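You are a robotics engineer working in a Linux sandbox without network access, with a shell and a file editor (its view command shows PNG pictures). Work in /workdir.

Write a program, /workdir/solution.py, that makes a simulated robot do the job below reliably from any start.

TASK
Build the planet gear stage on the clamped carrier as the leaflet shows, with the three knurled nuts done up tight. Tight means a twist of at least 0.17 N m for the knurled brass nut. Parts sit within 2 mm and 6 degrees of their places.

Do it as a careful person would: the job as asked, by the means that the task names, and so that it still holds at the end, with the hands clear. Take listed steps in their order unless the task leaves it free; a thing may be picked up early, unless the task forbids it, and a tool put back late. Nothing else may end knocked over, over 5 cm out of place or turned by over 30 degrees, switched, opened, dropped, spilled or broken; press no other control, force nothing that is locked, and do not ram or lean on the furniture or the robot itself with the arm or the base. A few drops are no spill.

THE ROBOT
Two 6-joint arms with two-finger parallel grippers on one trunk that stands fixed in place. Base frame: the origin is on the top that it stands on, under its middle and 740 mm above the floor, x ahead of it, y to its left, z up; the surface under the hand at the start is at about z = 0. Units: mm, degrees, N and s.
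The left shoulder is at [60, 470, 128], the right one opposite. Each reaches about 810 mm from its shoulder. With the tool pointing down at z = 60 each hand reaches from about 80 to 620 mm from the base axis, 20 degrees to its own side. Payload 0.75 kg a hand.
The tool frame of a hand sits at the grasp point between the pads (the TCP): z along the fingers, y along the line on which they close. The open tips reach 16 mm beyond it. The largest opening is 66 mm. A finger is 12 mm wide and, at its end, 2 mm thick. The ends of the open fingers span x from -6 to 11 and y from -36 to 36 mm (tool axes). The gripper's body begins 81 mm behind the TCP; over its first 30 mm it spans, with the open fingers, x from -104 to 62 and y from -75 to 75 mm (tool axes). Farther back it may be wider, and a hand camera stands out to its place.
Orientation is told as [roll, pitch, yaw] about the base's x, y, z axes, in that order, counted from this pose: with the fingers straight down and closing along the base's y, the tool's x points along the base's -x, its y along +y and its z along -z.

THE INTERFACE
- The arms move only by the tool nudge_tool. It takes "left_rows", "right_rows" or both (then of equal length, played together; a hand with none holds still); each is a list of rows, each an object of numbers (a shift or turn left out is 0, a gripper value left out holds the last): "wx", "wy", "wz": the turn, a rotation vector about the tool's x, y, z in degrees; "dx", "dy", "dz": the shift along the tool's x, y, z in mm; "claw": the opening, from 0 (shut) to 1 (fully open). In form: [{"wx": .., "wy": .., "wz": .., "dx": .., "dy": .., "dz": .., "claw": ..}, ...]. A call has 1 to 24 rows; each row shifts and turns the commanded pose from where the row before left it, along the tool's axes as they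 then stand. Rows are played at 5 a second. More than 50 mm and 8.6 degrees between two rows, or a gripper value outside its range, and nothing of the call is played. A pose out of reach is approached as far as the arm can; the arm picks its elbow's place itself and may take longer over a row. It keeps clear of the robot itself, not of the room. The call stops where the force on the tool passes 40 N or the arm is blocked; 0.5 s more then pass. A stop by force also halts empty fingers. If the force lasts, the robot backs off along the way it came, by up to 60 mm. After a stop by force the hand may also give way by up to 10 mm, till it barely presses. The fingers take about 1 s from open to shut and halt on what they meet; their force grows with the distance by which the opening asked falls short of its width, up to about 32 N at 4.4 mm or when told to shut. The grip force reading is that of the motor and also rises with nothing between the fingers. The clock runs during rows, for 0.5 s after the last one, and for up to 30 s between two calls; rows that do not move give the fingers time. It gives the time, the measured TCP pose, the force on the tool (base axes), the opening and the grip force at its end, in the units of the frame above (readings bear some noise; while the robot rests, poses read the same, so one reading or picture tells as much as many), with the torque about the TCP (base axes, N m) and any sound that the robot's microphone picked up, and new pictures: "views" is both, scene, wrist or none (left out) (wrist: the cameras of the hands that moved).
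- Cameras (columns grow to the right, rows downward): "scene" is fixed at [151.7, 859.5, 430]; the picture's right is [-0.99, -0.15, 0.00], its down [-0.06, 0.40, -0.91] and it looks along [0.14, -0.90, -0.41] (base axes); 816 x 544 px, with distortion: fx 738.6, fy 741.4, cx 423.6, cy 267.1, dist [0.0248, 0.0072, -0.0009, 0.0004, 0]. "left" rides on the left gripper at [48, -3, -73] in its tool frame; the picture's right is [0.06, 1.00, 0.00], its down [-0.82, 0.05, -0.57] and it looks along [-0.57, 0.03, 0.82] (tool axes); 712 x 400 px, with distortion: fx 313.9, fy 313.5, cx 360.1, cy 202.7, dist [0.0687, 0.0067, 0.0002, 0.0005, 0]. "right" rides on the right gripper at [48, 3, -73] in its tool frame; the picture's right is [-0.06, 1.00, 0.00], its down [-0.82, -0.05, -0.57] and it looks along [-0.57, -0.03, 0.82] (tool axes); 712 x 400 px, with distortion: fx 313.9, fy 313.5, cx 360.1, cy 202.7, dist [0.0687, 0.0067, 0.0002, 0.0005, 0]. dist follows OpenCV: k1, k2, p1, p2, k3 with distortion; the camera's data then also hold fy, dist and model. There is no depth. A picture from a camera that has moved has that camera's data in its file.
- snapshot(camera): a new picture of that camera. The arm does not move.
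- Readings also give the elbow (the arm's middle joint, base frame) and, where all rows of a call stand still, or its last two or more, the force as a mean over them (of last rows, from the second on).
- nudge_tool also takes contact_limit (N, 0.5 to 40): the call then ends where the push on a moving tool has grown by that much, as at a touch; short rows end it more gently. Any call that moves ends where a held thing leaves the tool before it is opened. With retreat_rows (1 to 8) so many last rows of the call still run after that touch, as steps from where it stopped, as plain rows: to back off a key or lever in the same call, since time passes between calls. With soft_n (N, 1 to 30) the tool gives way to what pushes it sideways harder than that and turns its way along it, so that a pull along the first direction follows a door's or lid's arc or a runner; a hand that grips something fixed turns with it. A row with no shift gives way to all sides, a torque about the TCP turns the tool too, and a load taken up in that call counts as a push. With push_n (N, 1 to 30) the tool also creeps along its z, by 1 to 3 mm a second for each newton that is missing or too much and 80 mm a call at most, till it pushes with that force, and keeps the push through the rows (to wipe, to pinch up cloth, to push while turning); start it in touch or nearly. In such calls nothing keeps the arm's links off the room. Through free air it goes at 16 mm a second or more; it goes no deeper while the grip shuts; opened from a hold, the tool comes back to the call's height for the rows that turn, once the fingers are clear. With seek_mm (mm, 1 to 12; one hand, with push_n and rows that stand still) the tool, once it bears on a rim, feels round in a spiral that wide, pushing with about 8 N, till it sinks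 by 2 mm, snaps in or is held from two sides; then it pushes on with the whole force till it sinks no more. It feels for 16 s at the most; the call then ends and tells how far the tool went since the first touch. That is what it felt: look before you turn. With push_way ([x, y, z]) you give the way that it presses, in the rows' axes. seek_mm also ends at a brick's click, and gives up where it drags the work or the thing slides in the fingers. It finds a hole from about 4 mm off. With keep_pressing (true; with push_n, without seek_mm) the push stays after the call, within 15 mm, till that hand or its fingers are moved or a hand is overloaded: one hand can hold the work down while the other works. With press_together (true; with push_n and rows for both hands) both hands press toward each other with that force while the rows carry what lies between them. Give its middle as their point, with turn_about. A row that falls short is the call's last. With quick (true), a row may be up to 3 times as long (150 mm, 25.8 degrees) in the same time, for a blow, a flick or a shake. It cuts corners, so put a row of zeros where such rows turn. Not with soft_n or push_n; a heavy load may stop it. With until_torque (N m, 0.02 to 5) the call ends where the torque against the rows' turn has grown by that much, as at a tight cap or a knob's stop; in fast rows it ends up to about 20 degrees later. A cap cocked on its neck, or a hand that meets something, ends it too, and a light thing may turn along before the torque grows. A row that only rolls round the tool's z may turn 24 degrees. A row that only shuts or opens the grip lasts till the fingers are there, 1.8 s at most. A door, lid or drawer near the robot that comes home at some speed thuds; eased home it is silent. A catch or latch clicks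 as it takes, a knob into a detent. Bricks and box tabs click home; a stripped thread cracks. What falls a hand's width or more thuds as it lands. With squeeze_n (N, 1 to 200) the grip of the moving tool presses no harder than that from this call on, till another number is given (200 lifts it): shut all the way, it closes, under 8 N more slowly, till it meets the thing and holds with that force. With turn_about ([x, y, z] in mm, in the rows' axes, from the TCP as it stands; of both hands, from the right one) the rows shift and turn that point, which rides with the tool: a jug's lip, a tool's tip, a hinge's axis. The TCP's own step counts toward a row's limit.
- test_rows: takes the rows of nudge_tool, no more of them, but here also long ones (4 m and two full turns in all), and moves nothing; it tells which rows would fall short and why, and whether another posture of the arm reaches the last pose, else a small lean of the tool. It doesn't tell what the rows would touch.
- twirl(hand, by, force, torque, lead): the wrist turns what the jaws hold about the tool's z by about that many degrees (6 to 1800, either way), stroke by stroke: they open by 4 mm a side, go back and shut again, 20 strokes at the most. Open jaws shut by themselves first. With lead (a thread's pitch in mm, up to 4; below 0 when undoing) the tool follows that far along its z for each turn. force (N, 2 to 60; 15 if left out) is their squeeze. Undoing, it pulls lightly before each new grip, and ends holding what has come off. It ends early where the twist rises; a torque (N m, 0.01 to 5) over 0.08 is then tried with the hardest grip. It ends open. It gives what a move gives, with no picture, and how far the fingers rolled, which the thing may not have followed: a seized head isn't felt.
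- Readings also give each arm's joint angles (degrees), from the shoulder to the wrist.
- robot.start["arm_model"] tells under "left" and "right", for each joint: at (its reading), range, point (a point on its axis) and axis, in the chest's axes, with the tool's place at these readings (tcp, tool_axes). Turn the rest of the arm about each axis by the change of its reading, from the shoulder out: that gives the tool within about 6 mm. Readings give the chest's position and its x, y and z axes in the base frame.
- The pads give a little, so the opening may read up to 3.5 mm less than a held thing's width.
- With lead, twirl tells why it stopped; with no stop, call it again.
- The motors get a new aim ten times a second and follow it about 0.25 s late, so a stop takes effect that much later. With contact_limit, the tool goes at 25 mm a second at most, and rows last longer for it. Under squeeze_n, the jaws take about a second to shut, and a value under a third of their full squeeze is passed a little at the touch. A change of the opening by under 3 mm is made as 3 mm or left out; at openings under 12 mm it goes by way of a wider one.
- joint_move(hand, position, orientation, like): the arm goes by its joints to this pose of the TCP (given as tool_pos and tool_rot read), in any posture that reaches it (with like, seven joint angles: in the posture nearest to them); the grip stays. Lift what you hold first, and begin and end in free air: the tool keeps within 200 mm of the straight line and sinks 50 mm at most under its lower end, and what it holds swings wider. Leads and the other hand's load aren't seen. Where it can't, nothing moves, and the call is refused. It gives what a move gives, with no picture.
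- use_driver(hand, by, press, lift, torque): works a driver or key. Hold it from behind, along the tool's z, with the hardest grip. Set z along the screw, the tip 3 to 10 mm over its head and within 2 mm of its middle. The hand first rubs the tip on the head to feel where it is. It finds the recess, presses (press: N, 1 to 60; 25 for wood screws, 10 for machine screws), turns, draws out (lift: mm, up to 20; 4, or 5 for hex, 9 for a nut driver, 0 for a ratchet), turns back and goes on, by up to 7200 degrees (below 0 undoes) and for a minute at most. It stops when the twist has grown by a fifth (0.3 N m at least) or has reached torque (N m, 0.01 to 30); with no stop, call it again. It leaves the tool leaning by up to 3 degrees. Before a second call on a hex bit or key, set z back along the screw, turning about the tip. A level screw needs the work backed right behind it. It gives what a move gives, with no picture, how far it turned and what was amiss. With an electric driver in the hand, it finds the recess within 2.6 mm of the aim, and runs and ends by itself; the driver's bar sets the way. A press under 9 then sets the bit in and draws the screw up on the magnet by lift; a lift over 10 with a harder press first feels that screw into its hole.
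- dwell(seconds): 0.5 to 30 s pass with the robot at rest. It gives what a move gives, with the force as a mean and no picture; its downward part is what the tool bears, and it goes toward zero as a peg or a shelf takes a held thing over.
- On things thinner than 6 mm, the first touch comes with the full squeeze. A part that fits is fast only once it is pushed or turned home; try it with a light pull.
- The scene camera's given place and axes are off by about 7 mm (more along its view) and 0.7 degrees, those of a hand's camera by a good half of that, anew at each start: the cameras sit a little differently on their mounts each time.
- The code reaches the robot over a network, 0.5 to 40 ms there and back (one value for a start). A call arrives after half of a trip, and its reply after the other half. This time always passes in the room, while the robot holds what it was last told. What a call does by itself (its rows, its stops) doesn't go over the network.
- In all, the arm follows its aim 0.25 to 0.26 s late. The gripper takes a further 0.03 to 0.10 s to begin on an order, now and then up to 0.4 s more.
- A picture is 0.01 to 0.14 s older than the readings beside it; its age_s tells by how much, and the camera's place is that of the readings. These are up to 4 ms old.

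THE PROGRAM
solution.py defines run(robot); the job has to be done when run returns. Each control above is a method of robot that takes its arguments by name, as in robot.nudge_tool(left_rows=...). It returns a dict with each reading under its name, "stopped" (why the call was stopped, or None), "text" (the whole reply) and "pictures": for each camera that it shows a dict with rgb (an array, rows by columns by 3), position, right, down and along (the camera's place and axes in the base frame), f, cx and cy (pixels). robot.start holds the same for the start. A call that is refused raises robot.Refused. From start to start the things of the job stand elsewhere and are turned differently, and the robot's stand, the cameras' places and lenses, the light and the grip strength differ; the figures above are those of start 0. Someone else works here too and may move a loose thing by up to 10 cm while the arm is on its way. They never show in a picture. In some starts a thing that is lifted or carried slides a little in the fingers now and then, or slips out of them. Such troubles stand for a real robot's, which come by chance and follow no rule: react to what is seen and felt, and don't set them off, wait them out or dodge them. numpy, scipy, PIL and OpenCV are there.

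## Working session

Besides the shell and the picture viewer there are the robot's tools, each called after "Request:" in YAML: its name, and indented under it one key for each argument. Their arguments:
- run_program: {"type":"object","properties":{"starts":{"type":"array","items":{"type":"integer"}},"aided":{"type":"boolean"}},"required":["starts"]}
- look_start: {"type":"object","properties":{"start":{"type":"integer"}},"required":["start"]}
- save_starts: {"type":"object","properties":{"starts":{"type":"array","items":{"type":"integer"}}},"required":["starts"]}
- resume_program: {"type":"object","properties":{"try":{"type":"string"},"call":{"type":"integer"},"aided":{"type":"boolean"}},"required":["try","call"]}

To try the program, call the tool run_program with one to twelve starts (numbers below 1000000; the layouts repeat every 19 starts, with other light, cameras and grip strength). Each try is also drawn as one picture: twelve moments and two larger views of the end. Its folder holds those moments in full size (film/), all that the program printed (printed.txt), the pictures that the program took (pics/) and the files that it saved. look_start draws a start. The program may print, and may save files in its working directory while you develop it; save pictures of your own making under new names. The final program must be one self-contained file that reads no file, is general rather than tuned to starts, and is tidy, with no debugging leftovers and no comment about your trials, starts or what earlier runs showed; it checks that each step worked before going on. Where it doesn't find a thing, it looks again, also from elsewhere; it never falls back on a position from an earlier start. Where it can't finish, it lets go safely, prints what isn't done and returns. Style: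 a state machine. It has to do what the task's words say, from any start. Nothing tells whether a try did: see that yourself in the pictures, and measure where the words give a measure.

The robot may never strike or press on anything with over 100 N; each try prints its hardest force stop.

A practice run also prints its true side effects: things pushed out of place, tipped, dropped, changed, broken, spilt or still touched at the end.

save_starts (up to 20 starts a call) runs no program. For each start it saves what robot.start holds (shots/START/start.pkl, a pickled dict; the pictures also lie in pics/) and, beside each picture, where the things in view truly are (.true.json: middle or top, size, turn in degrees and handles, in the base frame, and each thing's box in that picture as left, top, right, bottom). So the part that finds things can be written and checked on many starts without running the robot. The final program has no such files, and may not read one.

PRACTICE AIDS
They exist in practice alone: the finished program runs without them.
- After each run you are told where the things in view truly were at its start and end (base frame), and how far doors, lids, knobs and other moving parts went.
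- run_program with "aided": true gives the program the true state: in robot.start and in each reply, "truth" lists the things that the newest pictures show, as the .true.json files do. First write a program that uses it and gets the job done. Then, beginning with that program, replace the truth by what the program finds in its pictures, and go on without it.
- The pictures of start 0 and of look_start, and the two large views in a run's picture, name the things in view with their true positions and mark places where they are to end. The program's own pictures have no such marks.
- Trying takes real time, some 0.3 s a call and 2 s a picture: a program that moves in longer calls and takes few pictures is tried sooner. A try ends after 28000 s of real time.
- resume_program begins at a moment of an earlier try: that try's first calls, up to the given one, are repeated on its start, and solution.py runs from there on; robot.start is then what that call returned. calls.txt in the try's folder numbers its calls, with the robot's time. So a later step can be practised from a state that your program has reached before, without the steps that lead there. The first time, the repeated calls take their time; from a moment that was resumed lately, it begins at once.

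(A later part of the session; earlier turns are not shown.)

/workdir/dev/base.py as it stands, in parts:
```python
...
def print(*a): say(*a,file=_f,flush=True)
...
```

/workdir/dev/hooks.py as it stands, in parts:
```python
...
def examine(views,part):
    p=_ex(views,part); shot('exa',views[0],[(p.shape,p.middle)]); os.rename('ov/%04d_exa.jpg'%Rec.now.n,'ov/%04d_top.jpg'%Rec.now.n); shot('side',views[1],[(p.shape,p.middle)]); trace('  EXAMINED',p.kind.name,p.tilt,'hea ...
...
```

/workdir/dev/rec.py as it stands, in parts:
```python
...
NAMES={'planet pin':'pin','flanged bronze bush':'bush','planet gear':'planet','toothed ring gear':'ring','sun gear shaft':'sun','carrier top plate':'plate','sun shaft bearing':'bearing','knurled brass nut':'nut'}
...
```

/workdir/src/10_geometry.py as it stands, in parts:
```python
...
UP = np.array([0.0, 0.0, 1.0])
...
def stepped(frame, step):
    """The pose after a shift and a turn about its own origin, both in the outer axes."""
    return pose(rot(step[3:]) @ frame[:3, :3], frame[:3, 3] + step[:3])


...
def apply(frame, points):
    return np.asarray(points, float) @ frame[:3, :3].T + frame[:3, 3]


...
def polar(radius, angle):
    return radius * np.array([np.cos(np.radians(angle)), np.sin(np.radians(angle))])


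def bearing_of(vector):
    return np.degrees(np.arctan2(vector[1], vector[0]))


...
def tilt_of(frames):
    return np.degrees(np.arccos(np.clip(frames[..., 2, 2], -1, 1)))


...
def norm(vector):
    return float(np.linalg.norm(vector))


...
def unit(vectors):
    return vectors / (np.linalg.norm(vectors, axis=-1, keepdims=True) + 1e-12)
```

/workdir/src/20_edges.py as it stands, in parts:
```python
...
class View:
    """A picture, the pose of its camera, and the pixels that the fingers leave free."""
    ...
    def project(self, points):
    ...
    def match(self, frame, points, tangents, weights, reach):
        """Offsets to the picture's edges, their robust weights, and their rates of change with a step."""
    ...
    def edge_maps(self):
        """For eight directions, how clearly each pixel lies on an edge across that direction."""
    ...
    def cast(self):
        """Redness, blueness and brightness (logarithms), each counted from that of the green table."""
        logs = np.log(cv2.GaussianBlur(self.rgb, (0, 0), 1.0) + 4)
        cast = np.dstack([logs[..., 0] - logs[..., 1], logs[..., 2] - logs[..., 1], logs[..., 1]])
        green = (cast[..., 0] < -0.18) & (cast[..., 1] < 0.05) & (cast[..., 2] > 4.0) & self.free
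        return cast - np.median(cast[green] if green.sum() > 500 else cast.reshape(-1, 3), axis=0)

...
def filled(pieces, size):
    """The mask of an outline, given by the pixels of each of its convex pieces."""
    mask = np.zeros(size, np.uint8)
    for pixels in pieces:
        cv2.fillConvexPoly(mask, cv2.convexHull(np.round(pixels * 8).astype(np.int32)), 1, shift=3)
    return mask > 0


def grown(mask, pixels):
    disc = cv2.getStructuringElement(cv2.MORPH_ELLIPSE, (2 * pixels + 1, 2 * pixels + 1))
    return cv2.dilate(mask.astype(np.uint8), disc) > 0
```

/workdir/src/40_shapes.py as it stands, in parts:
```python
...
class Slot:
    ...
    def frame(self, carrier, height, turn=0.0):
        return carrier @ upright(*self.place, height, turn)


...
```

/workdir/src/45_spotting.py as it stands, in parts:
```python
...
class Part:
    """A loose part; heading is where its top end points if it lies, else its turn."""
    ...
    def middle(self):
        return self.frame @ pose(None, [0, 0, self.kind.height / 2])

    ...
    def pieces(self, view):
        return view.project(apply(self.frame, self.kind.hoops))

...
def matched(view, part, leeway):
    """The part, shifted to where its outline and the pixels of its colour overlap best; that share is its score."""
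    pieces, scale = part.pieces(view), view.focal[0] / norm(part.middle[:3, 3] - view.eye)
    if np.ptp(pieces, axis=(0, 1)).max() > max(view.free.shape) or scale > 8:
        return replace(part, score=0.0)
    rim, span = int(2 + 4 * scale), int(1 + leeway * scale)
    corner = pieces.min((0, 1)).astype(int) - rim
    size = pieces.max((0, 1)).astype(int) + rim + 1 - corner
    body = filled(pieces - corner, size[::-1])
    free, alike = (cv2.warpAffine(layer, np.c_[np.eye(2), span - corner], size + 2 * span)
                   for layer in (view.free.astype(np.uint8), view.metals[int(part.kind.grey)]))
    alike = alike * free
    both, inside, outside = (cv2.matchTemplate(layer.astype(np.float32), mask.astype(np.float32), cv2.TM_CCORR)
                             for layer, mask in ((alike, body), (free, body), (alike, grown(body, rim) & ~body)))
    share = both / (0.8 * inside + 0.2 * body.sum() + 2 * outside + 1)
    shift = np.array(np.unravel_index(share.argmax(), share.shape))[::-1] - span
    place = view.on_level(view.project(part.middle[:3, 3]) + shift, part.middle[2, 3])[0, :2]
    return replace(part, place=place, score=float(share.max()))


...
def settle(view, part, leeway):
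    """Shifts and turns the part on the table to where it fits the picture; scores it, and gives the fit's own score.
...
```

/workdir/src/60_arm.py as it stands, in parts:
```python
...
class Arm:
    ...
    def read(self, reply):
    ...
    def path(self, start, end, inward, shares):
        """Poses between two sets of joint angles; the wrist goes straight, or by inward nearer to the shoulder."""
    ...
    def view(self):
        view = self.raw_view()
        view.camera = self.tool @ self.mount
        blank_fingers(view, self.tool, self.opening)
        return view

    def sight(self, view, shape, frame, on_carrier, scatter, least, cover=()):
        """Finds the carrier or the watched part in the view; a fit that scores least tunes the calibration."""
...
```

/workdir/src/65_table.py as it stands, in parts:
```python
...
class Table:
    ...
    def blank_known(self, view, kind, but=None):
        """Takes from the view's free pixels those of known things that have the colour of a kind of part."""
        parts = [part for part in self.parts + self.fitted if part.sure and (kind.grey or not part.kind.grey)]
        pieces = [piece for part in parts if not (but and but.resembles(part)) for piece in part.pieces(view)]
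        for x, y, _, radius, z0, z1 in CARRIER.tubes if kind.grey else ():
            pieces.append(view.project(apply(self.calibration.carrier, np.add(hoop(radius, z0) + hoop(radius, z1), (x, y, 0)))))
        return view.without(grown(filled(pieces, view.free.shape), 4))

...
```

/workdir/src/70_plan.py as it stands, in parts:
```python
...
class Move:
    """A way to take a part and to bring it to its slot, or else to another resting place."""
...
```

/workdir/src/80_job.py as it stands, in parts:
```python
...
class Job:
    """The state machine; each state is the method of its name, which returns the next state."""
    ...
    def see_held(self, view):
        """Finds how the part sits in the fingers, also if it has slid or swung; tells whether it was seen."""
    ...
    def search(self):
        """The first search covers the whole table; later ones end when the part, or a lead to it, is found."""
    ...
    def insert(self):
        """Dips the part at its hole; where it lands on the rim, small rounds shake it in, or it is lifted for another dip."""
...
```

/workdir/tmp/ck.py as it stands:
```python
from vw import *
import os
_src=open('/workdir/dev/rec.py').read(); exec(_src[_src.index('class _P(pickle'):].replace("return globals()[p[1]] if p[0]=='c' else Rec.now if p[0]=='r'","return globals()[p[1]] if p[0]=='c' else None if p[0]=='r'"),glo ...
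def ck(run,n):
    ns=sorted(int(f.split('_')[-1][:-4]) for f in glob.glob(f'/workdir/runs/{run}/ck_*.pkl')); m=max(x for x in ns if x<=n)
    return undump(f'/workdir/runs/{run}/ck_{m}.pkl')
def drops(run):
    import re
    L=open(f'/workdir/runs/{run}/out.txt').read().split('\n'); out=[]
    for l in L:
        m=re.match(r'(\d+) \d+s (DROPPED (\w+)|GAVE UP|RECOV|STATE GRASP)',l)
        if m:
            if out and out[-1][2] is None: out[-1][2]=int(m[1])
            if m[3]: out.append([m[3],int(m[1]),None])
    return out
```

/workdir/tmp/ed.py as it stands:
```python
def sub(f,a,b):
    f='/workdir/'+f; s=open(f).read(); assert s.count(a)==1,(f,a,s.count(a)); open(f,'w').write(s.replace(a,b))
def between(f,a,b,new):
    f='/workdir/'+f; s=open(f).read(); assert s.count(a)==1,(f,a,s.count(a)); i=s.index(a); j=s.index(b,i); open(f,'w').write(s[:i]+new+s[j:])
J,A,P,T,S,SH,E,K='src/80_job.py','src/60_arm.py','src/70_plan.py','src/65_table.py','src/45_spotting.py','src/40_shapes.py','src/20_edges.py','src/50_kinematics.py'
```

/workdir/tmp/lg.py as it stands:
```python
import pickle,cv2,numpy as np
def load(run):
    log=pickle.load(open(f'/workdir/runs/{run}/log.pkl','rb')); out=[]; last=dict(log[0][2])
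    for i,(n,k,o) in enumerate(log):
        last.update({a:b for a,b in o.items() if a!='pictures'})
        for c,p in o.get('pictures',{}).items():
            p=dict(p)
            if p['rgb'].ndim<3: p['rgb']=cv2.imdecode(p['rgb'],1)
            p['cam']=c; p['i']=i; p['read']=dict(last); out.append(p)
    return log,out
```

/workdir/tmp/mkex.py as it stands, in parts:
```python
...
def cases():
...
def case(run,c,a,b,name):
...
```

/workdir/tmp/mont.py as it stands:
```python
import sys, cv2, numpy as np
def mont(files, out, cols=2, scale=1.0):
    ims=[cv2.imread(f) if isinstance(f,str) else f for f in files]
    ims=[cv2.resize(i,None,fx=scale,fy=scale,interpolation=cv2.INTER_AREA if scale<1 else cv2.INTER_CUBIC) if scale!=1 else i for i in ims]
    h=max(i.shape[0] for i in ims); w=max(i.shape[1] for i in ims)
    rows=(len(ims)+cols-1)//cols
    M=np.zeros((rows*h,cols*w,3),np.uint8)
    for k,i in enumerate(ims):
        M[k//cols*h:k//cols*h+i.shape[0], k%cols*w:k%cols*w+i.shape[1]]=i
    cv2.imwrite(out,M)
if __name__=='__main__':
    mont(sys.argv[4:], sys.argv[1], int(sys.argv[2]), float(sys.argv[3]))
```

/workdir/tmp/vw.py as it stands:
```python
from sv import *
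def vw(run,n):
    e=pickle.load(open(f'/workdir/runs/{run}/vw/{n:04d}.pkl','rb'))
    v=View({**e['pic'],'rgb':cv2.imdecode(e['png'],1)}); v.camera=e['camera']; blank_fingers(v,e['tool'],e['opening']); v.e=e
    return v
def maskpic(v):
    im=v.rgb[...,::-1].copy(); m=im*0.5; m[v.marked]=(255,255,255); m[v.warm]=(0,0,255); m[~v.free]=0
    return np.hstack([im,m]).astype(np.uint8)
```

View /workdir/tmp/a.png

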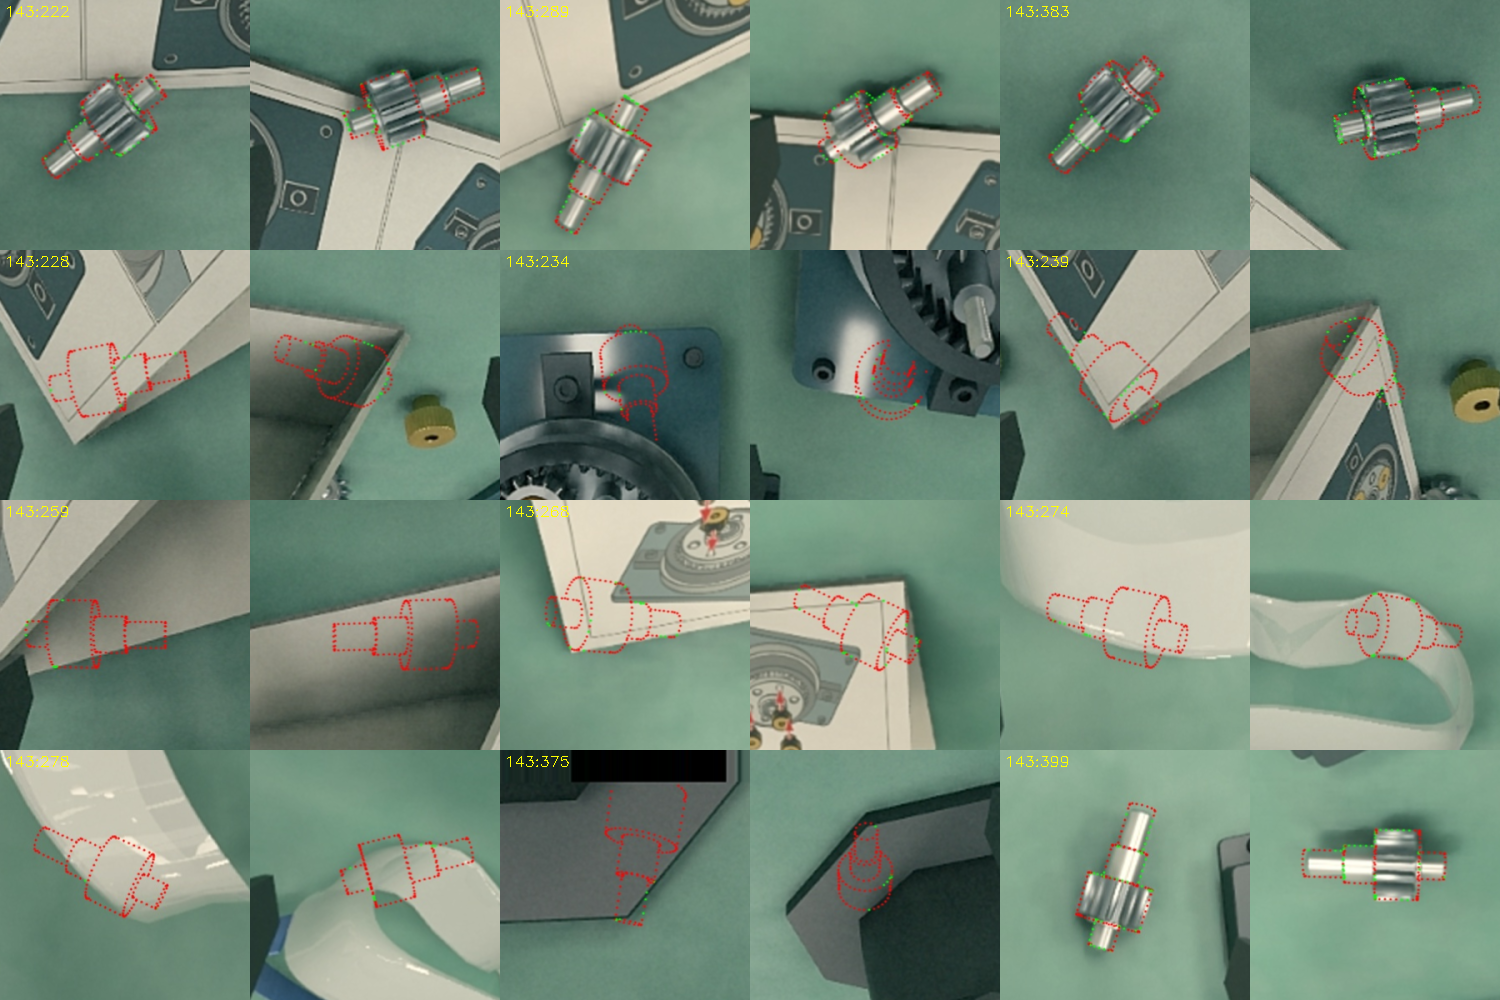

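```bash
cd /workdir/tmp && cat t10.py | cut -c1-250 | head -20; cat lib.py | head -8 | cut -c1-200; cat > mkex2.py <<'E'
from mkex import *
def feats(v,p):
    px=p.pieces(v); body=filled(px,v.free.shape); body=(cv2.erode(body.astype(np.uint8),np.ones((3,3)))>0)&v.free
    if body.sum()<10: return 0,0,0
    ax=v.project(apply(p.frame,[(0,0,0),(0,0,p.kind.height)])); way=int(round((bearing_of(ax[1]-ax[0])+90)/22.5))%8
    return v.cast[...,2][body].std(), v.edge_maps.max(0)[body].mean(), v.edge_maps[way][body].mean()
part=int(sys.argv[1]); out=[]
for i,c in enumerate(cases()):
    if i%2!=part or c[4] in('ring','bush','nut'): continue
    try: t,V,lead,T=case(*c)
    except Exception as e: print('skip',c,e); continue
    k=lead.kind; W=[t.blank_known(v,k) for v in V]; p=examine(W,lead)
    F=np.array([feats(v,p) for v in W])
    print(k.name,'T%03.0f'%T[0]['tilt'] if T else 'F','%.2f'%p.score,'t%d l%d'%(p.tilt,p.level),'S'*lead.sure,c[0][2]+c[0][-3:],c[3],' '.join('%.2f'%x for x in F.T.ravel()),flush=True)
E
(OMP_NUM_THREADS=1 timeout 560 python mkex2.py 0 > ex0.txt 2>&1 &  OMP_NUM_THREADS=1 timeout 560 python mkex2.py 1 > ex1.txt 2>&1; wait); sort ex0.txt ex1.txt > ex2.txt; wc -l ex2.txt; awk '$2!="F" || $3>0.4' ex2.txt | cut -c1-90
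```

```text
from ck import *
import re
def table(run,n,kind):
    j=ck(run,n); t=j.table; t.built=CARRIER; t.fitted=[]; t.lose(kind); t.parts=[p for p in t.parts if not p.tilt]; return t
def pairs(run):
    L=open(f'/workdir/runs/{run}/out.txt').read().split('\n'); fs=sorted(int(f[-8:-4]) for f in glob.glob(f'/workdir/runs/{run}/vw/*.pkl')); last=None
    D=drops(run)
    for l in L:
        m=re.match(r'(\d+) \d+s   EXAMINED (\w+) (\d+)',l)
        if m:
            n=int(m[1]); yield fs[fs.index(n)-1],n,m[2],max([d[1] for d in D if d[1]<n])
if __name__=='__main__':
  seen=set()
  for r in ('114','117','121','123'):
    run='019_start'+r
    for a,b,name,lo in pairs(run):
        k=K[name]; t=table(run,lo,k); V=[vw(run,a),vw(run,b)]; aim=V[0].e['part'][2]
        key=(r,name,tuple(np.round(aim/15)))
        if key in seen: continue
        seen.add(key)
import glob,sys
for _f in sorted(glob.glob('/workdir/src/[0-9]*.py')): exec(compile(open(_f).read(),_f,'exec'))
from lg import load
from mont import mont
np.set_printoptions(precision=2,suppress=True,linewidth=200)
def overlay(view,items,box=None,zoom=3,gam=.8):
    """items: (shape,frame,cover)"""
    pts=[]
251 ex2.txt
bearing F 0.41 t118 l7  2140 288 0.13 0.30 0.25 0.17 0.00 0.08
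bearing F 0.42 t45 l0  0116 602 0.20 0.57 0.28 0.23 0.17 0.05
bearing F 0.42 t55 l3  2140 364 0.20 0.07 0.35 0.12 0.00 0.03
bearing F 0.42 t83 l14  2140 360 0.04 0.08 0.08 0.13 0.02 0.01
bearing F 0.43 t118 l39  2140 415 0.14 0.18 0.16 0.28 0.03 0.09
bearing F 0.43 t128 l0  2140 381 0.28 0.13 0.15 0.20 0.00 0.06
bearing F 0.43 t132 l23  2140 368 0.14 0.08 0.17 0.02 0.01 0.02
bearing F 0.43 t132 l23  2140 401 0.11 0.07 0.17 0.06 0.05 0.00
bearing F 0.43 t90 l10  0116 623 0.19 0.16 0.56 0.28 0.05 0.15
bearing F 0.44 t45 l12  0116 639 0.18 0.19 0.24 0.27 0.07 0.04
bearing F 0.44 t97 l0  2140 267 0.17 0.44 0.36 0.43 0.02 0.18
bearing F 0.45 t0 l0  2140 346 0.17 0.18 0.48 0.30 0.11 0.00
bearing F 0.45 t111 l0  2140 297 0.06 0.53 0.08 0.28 0.00 0.00
bearing F 0.45 t62 l0  2140 303 0.13 0.44 0.21 0.29 0.00 0.19
bearing F 0.45 t87 l0  2140 319 0.06 0.54 0.05 0.29 0.00 0.04
bearing F 0.45 t93 l8  2140 387 0.14 0.12 0.11 0.07 0.00 0.01
bearing F 0.47 t76 l0  0116 610 0.28 0.09 0.30 0.14 0.22 0.04
bearing F 0.48 t108 l0  2140 277 0.31 0.57 0.53 0.57 0.21 0.31
bearing F 0.50 t90 l0  0116 552 0.29 0.36 0.41 0.36 0.00 0.02
bearing F 0.51 t83 l0  2140 310 0.08 0.48 0.05 0.25 0.00 0.03
bearing F 0.52 t0 l0  9123 397 0.30 0.39 0.84 0.81 0.17 0.33
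bearing F 0.54 t90 l0  0116 548 0.15 0.40 0.41 0.34 0.00 0.02
bearing F 0.55 t90 l0  2140 263 0.26 0.35 0.35 0.32 0.00 0.10
bearing F 0.56 t90 l0  2140 331 0.33 0.36 0.39 0.32 0.00 0.01
bearing F 0.57 t90 l10  0116 613 0.17 0.19 0.65 0.58 0.08 0.00
bearing F 0.69 t90 l0  9123 421 0.08 0.10 0.51 0.60 0.03 0.05
bearing T000 0.81 t0 l0 S 0119 414 0.32 0.29 0.80 0.70 0.27 0.19
bearing T000 0.85 t0 l0 S 9121 455 0.36 0.28 0.82 0.79 0.29 0.14
bearing T090 0.73 t90 l0  9123 395 0.26 0.42 0.66 0.77 0.32 0.35
pin F 0.41 t87 l25  2133 185 0.08 0.16 0.36 0.25 0.34 0.25
pin F 0.41 t90 l0  2133 120 0.12 0.03 0.18 0.10 0.08 0.09
pin F 0.41 t90 l0  2133 221 0.11 0.10 0.16 0.14 0.13 0.13
pin F 0.41 t90 l0  2133 226 0.11 0.06 0.23 0.13 0.22 0.12
pin F 0.41 t90 l0  2139 124 0.10 0.18 0.28 0.33 0.25 0.20
pin F 0.41 t90 l13  0116 73 0.24 0.42 0.40 0.47 0.39 0.42
pin F 0.42 t0 l0  0116 84 0.07 0.37 0.26 0.22 0.07 0.07
pin F 0.42 t0 l0  2139 104 0.09 0.11 0.15 0.22 0.00 0.18
pin F 0.42 t90 l0  2139 122 0.18 0.14 0.42 0.22 0.23 0.14
pin F 0.42 t90 l11  2133 169 0.11 0.09 0.40 0.19 0.38 0.18
pin F 0.42 t90 l11  2133 213 0.32 0.34 0.73 0.68 0.57 0.49
pin F 0.42 t93 l10  2133 239 0.14 0.06 0.35 0.14 0.34 0.14
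pin F 0.42 t93 l25  2133 173 0.09 0.28 0.38 0.32 0.35 0.32
pin F 0.43 t0 l0  2133 190 0.21 0.45 0.39 0.25 0.01 0.13
pin F 0.43 t90 l14  2133 177 0.11 0.03 0.44 0.01 0.42 0.01
pin F 0.43 t93 l14  2133 183 0.11 0.16 0.30 0.27 0.26 0.27
pin F 0.43 t94 l0  2133 163 0.11 0.21 0.30 0.33 0.29 0.33
pin F 0.43 t94 l0  2133 246 0.13 0.03 0.40 0.07 0.38 0.01
pin F 0.44 t0 l0  2133 133 0.17 0.43 0.53 0.19 0.23 0.05
pin F 0.44 t0 l6  2139 87 0.08 0.19 0.26 0.22 0.23 0.06
pin F 0.44 t90 l15  2133 157 0.07 0.04 0.39 0.12 0.35 0.12
pin F 0.45 t90 l0  2133 188 0.16 0.27 0.39 0.52 0.35 0.24
pin F 0.45 t90 l35  2133 94 0.63 0.27 0.73 0.65 0.68 0.61
pin F 0.46 t0 l0  2133 206 0.23 0.47 0.40 0.26 0.02 0.14
pin F 0.47 t90 l0  2133 243 0.20 0.22 0.38 0.21 0.28 0.00
pin F 0.48 t0 l0  2133 100 0.56 0.73 0.76 0.38 0.16 0.03
pin F 0.48 t0 l12  2133 232 0.24 0.29 0.25 0.55 0.17 0.34
pin F 0.48 t90 l0  0116 102 0.22 0.30 0.43 0.47 0.42 0.47
pin F 0.49 t0 l0  2133 237 0.20 0.01 0.27 0.00 0.13 0.00
pin F 0.53 t0 l0  0116 45 0.19 0.59 0.38 0.33 0.07 0.10
pin F 0.53 t0 l0  2133 204 0.06 0.51 0.29 0.37 0.08 0.14
pin F 0.53 t0 l0  2139 99 0.16 0.19 0.32 0.21 0.27 0.03
pin F 0.57 t0 l0  4147 56 0.35 0.26 0.70 0.76 0.14 0.17
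pin F 0.63 t0 l0  2133 192 0.13 0.55 0.36 0.38 0.11 0.13
pin T000 0.47 t0 l0 S 0116 69 0.30 0.24 0.75 0.45 0.18 0.19
pin T000 0.53 t0 l0 S 4146 248 0.25 0.20 0.58 0.29 0.14 0.10
pin T000 0.59 t0 l0 S 2133 47 0.31 0.24 0.64 0.42 0.21 0.24
pin T000 0.67 t0 l0 S 0119 100 0.28 0.21 0.69 0.41 0.22 0.21
pin T000 0.76 t0 l0 S 0116 119 0.23 0.22 0.70 0.32 0.22 0.14
pin T068 0.64 t111 l1  9123 48 0.18 0.18 0.68 0.63 0.57 0.52
pin T068 0.67 t118 l0  9123 43 0.17 0.13 0.65 0.54 0.52 0.45
pin T090 0.60 t90 l0  4147 164 0.19 0.17 0.78 0.68 0.72 0.63
pin T090 0.61 t90 l0  4147 181 0.21 0.21 0.79 0.76 0.72 0.70
pin T090 0.61 t90 l0  4147 93 0.19 0.17 0.79 0.63 0.73 0.57
pin T090 0.64 t90 l0  4147 131 0.19 0.16 0.80 0.65 0.73 0.54
pin T090 0.65 t90 l0  4147 114 0.19 0.16 0.81 0.64 0.74 0.58
pin T090 0.65 t90 l0  4147 148 0.20 0.15 0.82 0.65 0.75 0.59
pin T090 0.65 t90 l0  4147 76 0.19 0.15 0.76 0.63 0.60 0.58
pin T090 0.65 t90 l0  4147 97 0.21 0.17 0.84 0.67 0.78 0.61
pin T090 0.67 t90 l0  9121 102 0.24 0.25 0.81 0.86 0.74 0.80
pin T090 0.68 t90 l0  9121 123 0.20 0.23 0.77 0.77 0.67 0.71
pin T090 0.70 t90 l0 S 4147 58 0.21 0.17 0.79 0.68 0.66 0.63
pin T090 0.72 t90 l0  0119 60 0.23 0.18 0.84 0.55 0.77 0.50
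pin T090 0.73 t90 l0 S 0119 87 0.25 0.22 0.77 0.77 0.68 0.71
pin T090 0.75 t90 l0  0119 45 0.29 0.25 0.92 0.88 0.81 0.73
pin T090 0.76 t90 l0 S 9121 42 0.24 0.30 0.85 0.87 0.78 0.80
pin T090 0.77 t90 l0  9121 67 0.21 0.25 0.82 0.83 0.73 0.76
pin T090 0.77 t90 l0 S 4146 140 0.27 0.37 0.86 0.91 0.79 0.84
pin T090 0.79 t90 l0 S 4146 109 0.27 0.36 0.89 0.90 0.81 0.83
pin T090 0.79 t90 l0 S 4146 157 0.23 0.33 0.86 0.86 0.77 0.78
pin T090 0.80 t90 l0 S 4146 214 0.20 0.29 0.80 0.90 0.71 0.83
pin T090 0.82 t90 l0  4146 234 0.25 0.30 0.86 0.85 0.78 0.76
pin T090 0.83 t90 l0 S 4146 203 0.19 0.24 0.89 0.85 0.80 0.77
pin T090 0.83 t90 l10  0116 49 0.31 0.35 0.91 0.89 0.84 0.83
pin T180 0.65 t0 l0 S 4147 197 0.17 0.17 0.69 0.42 0.19 0.28
pin T180 0.67 t0 l0 S 4146 173 0.24 0.28 0.70 0.52 0.21 0.31
pin T180 0.73 t0 l0 S 0119 75 0.24 0.17 0.63 0.28 0.19 0.13
pin T180 0.81 t0 l0 S 4146 124 0.26 0.27 0.66 0.49 0.16 0.26
planet T000 0.83 t0 l0 S 4146 361 0.51 0.45 0.74 0.71 0.25 0.24
planet T000 0.86 t0 l0 S 1141 129 0.46 0.47 0.70 0.78 0.24 0.27
planet T000 0.88 t0 l0 S 0119 388 0.62 0.42 0.72 0.67 0.23 0.23
planet T000 0.88 t0 l0 S 2142 129 0.46 0.49 0.70 0.77 0.24 0.28
sun F 0.41 t0 l0  0119 274 0.25 0.34 0.71 0.45 0.19 0.08
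sun F 0.44 t83 l0  4143 315 0.12 0.37 0.14 0.41 0.04 0.05
sun F 0.45 t121 l17  4143 356 0.17 0.13 0.29 0.17 0.10 0.08
sun F 0.45 t86 l0  4143 228 0.12 0.39 0.16 0.43 0.03 0.07
sun F 0.45 t96 l0  0119 309 0.15 0.18 0.15 0.39 0.03 0.26
sun F 0.46 t108 l0  4143 343 0.14 0.12 0.19 0.18 0.07 0.08
sun F 0.46 t124 l0  4143 280 0.11 0.10 0.19 0.17 0.11 0.08
sun F 0.46 t132 l0  4143 352 0.19 0.09 0.28 0.18 0.24 0.06
sun F 0.47 t110 l8  4143 325 0.29 0.20 0.13 0.12 0.06 0.09
sun F 0.47 t114 l0  4143 284 0.43 0.34 0.29 0.22 0.24 0.15
sun F 0.47 t121 l0  4143 341 0.15 0.10 0.17 0.12 0.08 0.05
sun F 0.47 t121 l12  4143 339 0.12 0.11 0.14 0.15 0.10 0.06
sun F 0.47 t121 l19  4143 271 0.14 0.13 0.20 0.15 0.10 0.06
sun F 0.47 t83 l0  0119 318 0.14 0.20 0.08 0.11 0.02 0.00
sun F 0.48 t100 l0  4143 239 0.25 0.40 0.27 0.39 0.13 0.05
sun F 0.48 t117 l0  4143 336 0.27 0.50 0.30 0.30 0.14 0.02
sun F 0.48 t90 l0  4143 259 0.19 0.32 0.27 0.22 0.15 0.09
sun F 0.49 t107 l0  4143 345 0.19 0.11 0.33 0.20 0.22 0.12
sun F 0.49 t118 l0  4143 268 0.22 0.15 0.29 0.26 0.13 0.08
sun F 0.49 t118 l0  4143 358 0.11 0.17 0.10 0.22 0.04 0.16
sun F 0.49 t131 l0  4143 331 0.08 0.36 0.05 0.17 0.00 0.07
sun F 0.49 t135 l0  0119 211 0.30 0.23 0.56 0.38 0.21 0.28
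sun F 0.49 t149 l20  4143 276 0.16 0.21 0.18 0.16 0.07 0.02
sun F 0.50 t107 l0  4143 278 0.19 0.14 0.25 0.25 0.17 0.15
sun F 0.50 t107 l0  4143 347 0.07 0.17 0.08 0.26 0.05 0.18
sun F 0.51 t90 l0  4143 349 0.11 0.16 0.16 0.21 0.10 0.18
sun F 0.53 t0 l10  0119 293 0.21 0.24 0.68 0.70 0.17 0.20
sun F 0.53 t107 l0  4143 274 0.12 0.09 0.15 0.11 0.14 0.04
sun F 0.53 t51 l0  4143 234 0.38 0.35 0.36 0.39 0.17 0.25
sun F 0.53 t76 l0  4143 321 0.38 0.34 0.38 0.37 0.18 0.23
sun F 0.55 t90 l0  4143 375 0.09 0.21 0.10 0.20 0.01 0.04
sun T000 0.72 t0 l0 S 4143 474 0.34 0.38 0.74 0.70 0.21 0.34
sun T000 0.74 t0 l0 S 0116 462 0.30 0.34 0.71 0.61 0.20 0.25
sun T000 0.76 t0 l0 S 0116 508 0.31 0.33 0.70 0.56 0.20 0.20
sun T000 0.77 t0 l0 S 0119 259 0.28 0.36 0.70 0.69 0.24 0.33
sun T090 0.67 t90 l0  9117 369 0.34 0.35 0.82 0.82 0.59 0.62
sun T090 0.71 t90 l0 S 0119 243 0.31 0.36 0.80 0.78 0.61 0.51
sun T090 0.73 t90 l0 S 9114 345 0.29 0.33 0.79 0.81 0.60 0.64
sun T090 0.74 t90 l0 S 9114 329 0.30 0.33 0.79 0.79 0.58 0.62
sun T090 0.77 t90 l0  0119 229 0.33 0.38 0.81 0.82 0.58 0.60
sun T090 0.78 t90 l0 S 0116 448 0.31 0.33 0.82 0.81 0.61 0.62
sun T090 0.79 t90 l0  4143 421 0.31 0.37 0.81 0.83 0.59 0.65
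sun T090 0.79 t90 l0 S 0116 416 0.32 0.35 0.85 0.85 0.61 0.66
sun T090 0.79 t90 l0 S 9114 255 0.29 0.33 0.79 0.84 0.61 0.66
sun T090 0.79 t90 l0 S 9114 287 0.28 0.34 0.82 0.82 0.61 0.61
sun T090 0.80 t90 l0  4143 399 0.32 0.37 0.81 0.82 0.58 0.64
sun T090 0.80 t90 l0  4143 410 0.31 0.37 0.81 0.83 0.58 0.64
sun T090 0.80 t90 l0  4143 434 0.31 0.37 0.80 0.82 0.58 0.64
sun T090 0.80 t90 l0  9123 326 0.33 0.39 0.85 0.86 0.66 0.64
sun T090 0.80 t90 l0  9123 340 0.31 0.36 0.86 0.84 0.67 0.58
sun T090 0.82 t90 l0  4143 448 0.32 0.35 0.79 0.82 0.58 0.59
sun T090 0.82 t90 l0 S 4143 459 0.33 0.36 0.80 0.82 0.58 0.59
sun T090 0.82 t90 l0 S 9117 301 0.31 0.33 0.84 0.84 0.65 0.61
sun T090 0.83 t90 l0  0116 430 0.32 0.32 0.80 0.80 0.58 0.62
sun T090 0.83 t90 l0 S 0116 489 0.32 0.33 0.80 0.80 0.58 0.62
sun T108 0.55 t107 l0  4143 222 0.30 0.32 0.81 0.84 0.58 0.61
sun T108 0.56 t107 l0  4143 289 0.28 0.36 0.80 0.87 0.60 0.54
sun T108 0.57 t107 l0  4143 305 0.31 0.32 0.83 0.85 0.59 0.62
sun T108 0.67 t107 l0 S 9114 267 0.23 0.30 0.69 0.68 0.41 0.42
sun T108 0.70 t107 l0 S 9114 313 0.28 0.30 0.74 0.77 0.54 0.55
sun T108 0.71 t107 l0  0116 474 0.24 0.27 0.69 0.68 0.40 0.38
sun T108 0.74 t107 l0  9117 284 0.31 0.37 0.83 0.81 0.59 0.57
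sun T108 0.76 t107 l0 S 9123 311 0.30 0.32 0.78 0.79 0.57 0.57
sun T108 0.78 t107 l0  4143 383 0.31 0.34 0.84 0.81 0.60 0.56
```

```bash
cd /workdir/tmp && cat > ly.py <<'E'
from ck import *
import re
def lycases():
    for run in sorted(os.path.basename(d) for d in glob.glob('/workdir/runs/02*')):
        for l in open(f'/workdir/runs/{run}/out.txt'):
            m=re.match(r'(\d+) \d+s   lying (\w+) (\S+) \[(.*?)\] (\S+)',l)
            if m: yield run,int(m[1]),np.array(m[4].split(),float),float(m[5])
if __name__=='__main__':
    C=list(lycases()); print(len(C)); run,n,p,h=C[-1]; v=vw(run,n); print(v.e.keys(), v.e.get('part')); print([t for t in v.e['truth'] if t['name']=='planet pin'])
E
python ly.py; grep -n "_keep(view):" -A1 ../dev/hooks.py | cut -c250-700
```

```text
154
dict_keys(['camera', 'tool', 'opening', 'truth', 'png', 'pic', 'carrier', 'held', 'part']) ('pin', 90, array([198.27, 230.68]), np.float64(30.0), np.float64(0.0))
[{'name': 'planet pin', 'centre': [188.0, 344.0, 20.0], 'size': [10.0, 10.0, 39.0], 'yaw': 96.0, 'tilt': 0, 'foot_top_z': [0.0, 39.0]}, {'name': 'planet pin', 'centre': [200.0, 234.0, 5.0], 'size': [10.0, 10.0, 39.0], 'yaw': -64.0, 'tilt': 90, 'foot_top_z': [-1.0, 11.0]}, {'name': 'planet pin', 'centre': [492.0, 251.0, 20.0], 'size': [10.0, 10.0, 39.0], 'yaw': 82.0, 'tilt': 0, 'foot_top_z': [0.0, 39.0]}]

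='rgb'},carrier=JOB[0].carrier,held=JOB[0].held,part=(lambda p:p and (p.kind.name,p.tilt,p.place,p.heading,p.level))(getattr(JOB[0].move,'part',None))),open('vw/%04d.pkl'%Rec.now.n,'wb'))
```

```bash
cd /workdir/tmp && cat > ly2.py <<'E'
from ly import *
out=[]
for run,n,p,h in lycases():
    v=vw(run,n); name,tilt,place,heading,level=v.e['part']; k=K[name]
    if not k.grey or not tilt%180: continue
    T=[t for t in v.e['truth'] if NAMES.get(t['name'])==name and norm(t['centre'][:2]-place)<25 and 30<t['tilt']<150]
    if not T: continue
    t=T[0]; part=Part(k,tilt,np.array(t['centre'][:2],float)+(3,0),heading,level=level)
    for _ in range(2): s=settle(v,part,6)
    ax=polar(1,part.heading); d=part.place-t['centre'][:2]; sight=unit(part.middle[:3,3]-v.eye); sg=np.sign(sight[:2]@ax)
    print(run[2]+run[-3:],n,name,tilt,'dist %3.0f'%norm(part.middle[:3,3]-v.eye),'along %.2f'%abs(sight[:2]@ax),'s %.2f'%s,'away %5.1f across %5.1f'%(d@ax*sg,d@polar(1,part.heading+90)))
E
python ly2.py > ly_a.txt; cd .. && python - <<'E'
import sys; sys.path.insert(0,'tmp')
from ed import *
sub(S,'''    body = filled(pieces - corner, size[::-1])
    free, alike''','''    body = filled(pieces - corner, size[::-1])
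    halo = grown(body, rim) & ~body
    if part.lying and part.kind.grey:
        end = int(part.frame[:3, 2] @ (view.eye - part.middle[:3, 3]) > 0)
        body &= ~filled(np.split(pieces - corner, 2, axis=1)[end], body.shape)
    free, alike''')
sub(S,"(alike, grown(body, rim) & ~body)))","(alike, halo)))")
E
cd tmp; python ly2.py > ly_b.txt; paste ly_a.txt <(cut -d's' -f3- ly_b.txt | sed 's/.* s /s /') | awk '{$1=$1};1' | cut -c1-140 | awk 'NR%2==0' | head -70
```

```text
0116 53 pin 90 dist 113 along 0.85 s 0.73 away 4.3 across -0.6 0.88 away -0.7 across -0.6
0116 417 sun 90 dist 199 along 0.01 s 0.81 away -0.3 across 1.7 s 0.82 away -1.0 across 1.6
0116 419 sun 90 dist 91 along 0.00 s 0.81 away 1.6 across 0.7 s 0.82 away 1.3 across 0.7
0116 433 sun 90 dist 116 along 0.87 s 0.65 away 1.8 across 1.6 s 0.63 away -3.9 across 1.5
0116 449 sun 90 dist 205 along 0.22 s 0.76 away 3.1 across 0.8 s 0.77 away 2.0 across 0.8
0116 451 sun 90 dist 90 along 0.19 s 0.72 away 2.5 across 1.4 s 0.74 away 0.4 across 1.3
0116 476 sun 107 dist 117 along 0.65 s 0.73 away -0.1 across 2.9 s 0.73 away -0.6 across 2.9
0116 491 sun 90 dist 224 along 0.91 s 0.64 away 6.3 across 2.1 s 0.68 away -2.7 across 0.4
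0116 493 sun 90 dist 104 along 0.96 s 0.53 away -0.2 across 1.6 s 0.51 away -9.7 across 3.0
0119 48 pin 90 dist 112 along 0.00 s 0.57 away 4.4 across -1.1 0.58 away -3.3 across -1.1
0119 62 pin 90 dist 226 along 0.89 s 0.67 away -0.3 across 6.9 0.83 away -11.5 across 7.1
0119 64 pin 90 dist 113 along 0.95 s 0.54 away 2.9 across 6.3 0.71 away -13.4 across 6.6
0119 89 pin 90 dist 117 along 0.14 s 0.73 away 1.7 across 0.7 0.74 away 1.4 across 0.7
0119 215 sun 90 dist 114 along 0.89 s 0.38 away 11.3 across 10.1 s 0.31 away -8.1 across 3.4
0119 232 sun 90 dist 129 along 0.82 s 0.64 away -13.2 across -1.9 s 0.65 away -19.1 across -1.9
0119 244 sun 90 dist 220 along 0.79 s 0.70 away -10.8 across -5.3 s 0.73 away -15.1 across -5.1
0119 246 sun 90 dist 112 along 0.90 s 0.59 away -10.3 across -3.7 s 0.65 away -16.5 across -3.8
4143 387 sun 107 dist 118 along 0.89 s 0.64 away 1.8 across 3.0 s 0.55 away -10.1 across 3.3
4143 403 sun 90 dist 133 along 0.91 s 0.63 away 2.7 across 5.6 s 0.51 away -1.0 across 5.4
4143 414 sun 90 dist 132 along 0.90 s 0.67 away 1.9 across 5.4 s 0.50 away -1.5 across 5.5
4143 424 sun 90 dist 137 along 0.36 s 0.78 away -2.8 across 5.1 s 0.77 away -3.7 across 5.0
4143 435 sun 90 dist 207 along 0.02 s 0.84 away -3.7 across 3.7 s 0.85 away -4.3 across 3.7
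4143 437 sun 90 dist 94 along 0.05 s 0.83 away -4.6 across 3.4 s 0.85 away -4.9 across 3.4
4143 452 sun 90 dist 128 along 0.91 s 0.54 away 8.5 across 3.6 s 0.44 away 3.7 across 3.6
4143 462 sun 90 dist 128 along 0.85 s 0.67 away -2.8 across 5.0 s 0.63 away -7.1 across 4.9
4146 110 pin 90 dist 211 along 0.30 s 0.79 away -5.0 across 3.7 0.83 away -5.6 across 3.7
4146 112 pin 90 dist 99 along 0.23 s 0.74 away -5.7 across 3.0 0.75 away -5.7 across 3.0
4146 143 pin 90 dist 117 along 0.89 s 0.62 away 8.0 across -1.5 0.74 away 0.2 across -1.3
4146 158 pin 90 dist 214 along 0.38 s 0.77 away 6.3 across 1.2 0.82 away 3.7 across 1.2
4146 160 pin 90 dist 100 along 0.32 s 0.70 away 5.6 across 0.2 0.71 away 4.3 across 0.2
4146 205 pin 90 dist 116 along 0.09 s 0.83 away 4.3 across 3.5 0.84 away 4.0 across 3.5
4146 216 pin 90 dist 216 along 0.89 s 0.78 away -9.5 across -1.8 0.88 away -12.4 across -1.8
4146 218 pin 90 dist 113 along 0.95 s 0.67 away -7.9 across -1.3 0.73 away -17.4 across -1.4
4146 236 pin 90 dist 112 along 0.27 s 0.79 away 4.1 across 4.5 0.81 away 3.4 across 4.6
4147 60 pin 90 dist 222 along 0.89 s 0.47 away -4.3 across -0.9 0.62 away -8.6 across -0.4
4147 62 pin 90 dist 105 along 0.93 s 0.38 away -2.0 across -0.6 0.58 away -10.2 across 0.2
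4147 79 pin 90 dist 113 along 0.87 s 0.58 away -0.4 across -2.3 0.66 away -8.6 across -1.0
4147 99 pin 90 dist 227 along 0.89 s 0.50 away 3.3 across -0.7 0.60 away -6.8 across -0.3
4147 101 pin 90 dist 112 along 0.94 s 0.51 away 4.5 across -1.1 0.56 away -9.0 across -0.9
4147 117 pin 90 dist 117 along 0.88 s 0.49 away -4.2 across -0.9 0.66 away -8.5 across -0.4
4147 133 pin 90 dist 219 along 0.88 s 0.45 away -4.1 across -0.5 0.62 away -6.8 across 0.2
4147 135 pin 90 dist 118 along 0.94 s 0.52 away 5.1 across -1.3 0.56 away -8.9 across -1.2
4147 151 pin 90 dist 114 along 0.88 s 0.48 away -5.6 across -0.9 0.67 away -9.1 across -0.4
4147 166 pin 90 dist 225 along 0.89 s 0.49 away 0.3 across -0.8 0.61 away -7.0 across -1.7
4147 168 pin 90 dist 112 along 0.94 s 0.52 away 3.5 across -1.7 0.54 away -9.2 across -1.7
4147 184 pin 90 dist 106 along 0.86 s 0.56 away -2.6 across -1.8 0.64 away -8.3 across -0.6
```

```bash
cd /workdir/tmp && grep -n "def step_between" -A12 ../src/10_geometry.py; cat > lh.py <<'E'
from ck import *
import re,types
def hcases():
    for run in sorted(os.path.basename(d) for d in glob.glob('/workdir/runs/02*')):
        L=open(f'/workdir/runs/{run}/out.txt').read().split('\n')
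        for i,l in enumerate(L):
            m=re.match(r'(\d+) \d+s     held tilt',l)
            if m and 'grip 0' in L[i-2]:
                st=np.array(re.search(r'\[(.*?)\]',L[i-1])[1].split(),float); yield run,int(m[1]),st
def load_h(run,n,st):
    v=vw(run,n); name,tilt,place,heading,level=v.e['part']; j=Job.__new__(Job)
    j.arm=types.SimpleNamespace(tool=v.e['tool']); j.move=Move(0,part=Part(K[name],tilt,place,heading,level=level)); j.held=stepped(v.e['held'],-st)
    T=[t for t in v.e['truth'] if NAMES.get(t['name'])==name and norm(t['centre']-v.e['tool'][:3,3])<50]
    return v,j,T
if __name__=='__main__':
  for run,n,st in hcases():
    v,j,T=load_h(run,n,st); b=j.held; F=[]; f0=View.find
    def f(s,*a,**k): o=f0(s,*a,**k); F.append(o.score); return o
    View.find=f; ok=j.see_held(v); View.find=f0; p=v.e['tool']@j.held; k=j.move.part.kind
    print(run[2]+run[-3:],n,k.name,j.move.part.tilt,'nom %3.0f fit %3.0f'%(tilt_of(v.e['tool']@b),tilt_of(p)),'true',T and T[0]['tilt'],'along %5.1f'%((j.held[:3,3]-b[:3,3])@b[:3,2]),(apply(p,UP*k.height/2)-T[0]['centre']).round() if T else '',np.round(F,2))
E
python lh.py | cut -c1-170
```

```text
46:def step_between(a, b):
47-    """The step that takes pose a to pose b."""
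48-    return np.r_[b[:3, 3] - a[:3, 3], rotvec(b[:3, :3] @ a[:3, :3].T)]
49-
50-
51-def inverse(frame):
52-    return pose(frame[:3, :3].T, -frame[:3, :3].T @ frame[:3, 3])
53-
54-
55-def apply(frame, points):
56-    return np.asarray(points, float) @ frame[:3, :3].T + frame[:3, 3]
57-
58-
0116 61 pin 90 nom  90 fit  59 true 90 along   6.2 [ 2. -6. -5.] [0.39 0.47 0.12 0.12 0.24 0.51 0.6  0.21]
0116 180 bush 101 nom 101 fit  97 true 102 along   3.6 [-13.   1.  -1.] [0.24 0.33 0.25 0.22 0.3  0.29 0.27 0.21]
0116 199 bush 101 nom 101 fit  97 true 102 along  -0.4 [ 1.  4. -4.] [0.36 0.5  0.19 0.49 0.5  0.4  0.24 0.15]
0116 237 nut 180 nom 180 fit 179 true 180 along   0.4 [ 0.  4. -1.] [0.37 0.42 0.26 0.23 0.39 0.43 0.31 0.26]
0116 251 nut 90 nom  91 fit  92 true 91 along  -4.3 [ 4.  2. -2.] [0.26 0.56]
0116 422 sun 90 nom  90 fit  90 true 90 along   1.6 [-0.  2. -2.] [0.43 0.47 0.45 0.45 0.47 0.48 0.47 0.47]
0116 439 sun 90 nom  90 fit  77 true 90 along   0.5 [-5. 11. -2.] [0.32 0.38 0.21 0.26 0.31 0.45 0.27 0.24]
0116 453 sun 90 nom  90 fit  90 true 89 along  -0.4 [ 1.  2. -3.] [0.42 0.4  0.24 0.27 0.29 0.34 0.27 0.16]
0116 481 sun 107 nom 107 fit  57 true 108 along  13.6 [  4.   4. -10.] [0.32 0.35 0.25 0.2  0.26 0.33 0.35 0.45]
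0116 499 sun 90 nom  90 fit  90 true 90 along   0.0 [-6. 13. -2.] [0.28 0.35 0.16 0.21 0.26 0.35 0.3  0.24]
0119 51 pin 90 nom  90 fit  90 true 90 along   0.2 [-2.  3. -2.] [0.6  0.71]
0119 66 pin 90 nom  90 fit  89 true 90 along   1.3 [-6.  3. -4.] [0.81 0.86]
0119 92 pin 90 nom  90 fit  81 true 90 along  -0.8 [-2.  2. -1.] [0.53 0.51 0.54 0.37 0.69 0.59 0.52 0.39]
0119 170 nut 90 nom  89 fit  90 true 89 along   2.4 [3. 3. 1.] [0.34 0.49 0.27 0.31 0.42 0.43 0.42 0.39]
0119 219 sun 90 nom  90 fit  90 true 90 along   0.0 [ 8.  7. -2.] [0.25 0.27 0.27 0.23 0.28 0.36 0.31 0.29]
0119 248 sun 90 nom  90 fit  71 true 91 along   3.9 [-14.  -2.  -8.] [0.4  0.41 0.15 0.27 0.3  0.56 0.42 0.47]
1134 396 nut 90 nom  90 fit  85 true 90 along   0.8 [ 7. -0.  1.] [0.37 0.58]
4143 391 sun 107 nom 107 fit  99 true 112 along   0.8 [ 21. -27. -10.] [0.22 0.33 0.17 0.23 0.28 0.39 0.34 0.31]
4143 440 sun 90 nom  90 fit  91 true 90 along   1.5 [ 0. -6. -1.] [0.47 0.48 0.48 0.49 0.49 0.48 0.46 0.4 ]
4143 466 sun 90 nom  90 fit  88 true 90 along  -2.6 [ 3. -3. -2.] [0.41 0.53 0.19 0.34 0.35 0.4  0.5  0.06]
4146 114 pin 90 nom  90 fit  91 true 90 along  -1.3 [-5. -2. -0.] [0.45 0.52 0.51 0.48 0.51 0.46 0.26 0.21]
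4146 147 pin 90 nom  89 fit  65 true 90 along   3.3 [-12.  -1. -14.] [0.21 0.67]
4146 163 pin 90 nom  90 fit  89 true 90 along   2.1 [-3. -2. -1.] [0.71 0.75]
4146 223 pin 90 nom  90 fit  88 true 90 along  -0.0 [-8. -2. -1.] [0.67 0.68]
4146 240 pin 90 nom  90 fit  85 true 90 along  -0.1 [-5.  0. -4.] [0.52 0.68]
4147 66 pin 90 nom  90 fit  60 true 89 along   9.0 [ -6.  -2. -18.] [0.22 0.31 0.21 0.18 0.31 0.56 0.66 0.33]
4147 83 pin 90 nom  90 fit  61 true 90 along   6.2 [-5. -6. -7.] [0.47 0.28 0.29 0.37 0.24 0.63 0.68 0.26]
4147 104 pin 90 nom  90 fit  64 true 90 along   5.3 [ -4.  -4. -16.] [0.25 0.36 0.37 0.36 0.4  0.83 0.47 0.35]
4147 121 pin 90 nom  90 fit  64 true 90 along   4.9 [ -4.  -4. -15.] [0.2  0.35 0.33 0.3  0.35 0.73 0.43 0.38]
4147 138 pin 90 nom  90 fit  62 true 90 along   5.2 [-3. -2. -7.] [0.19 0.4  0.4  0.32 0.33 0.56 0.75 0.38]
4147 155 pin 90 nom  90 fit  79 true 90 along   3.4 [-6. -3. 11.] [0.23 0.36 0.42 0.34 0.33 0.78 0.6  0.4 ]
4147 171 pin 90 nom  90 fit  62 true 90 along   6.0 [-7. -4. -8.] [0.2  0.3  0.34 0.29 0.33 0.48 0.63 0.44]
4147 188 pin 90 nom  90 fit  89 true 90 along   3.7 [ 1. -0. -3.] [0.45 0.64]
```

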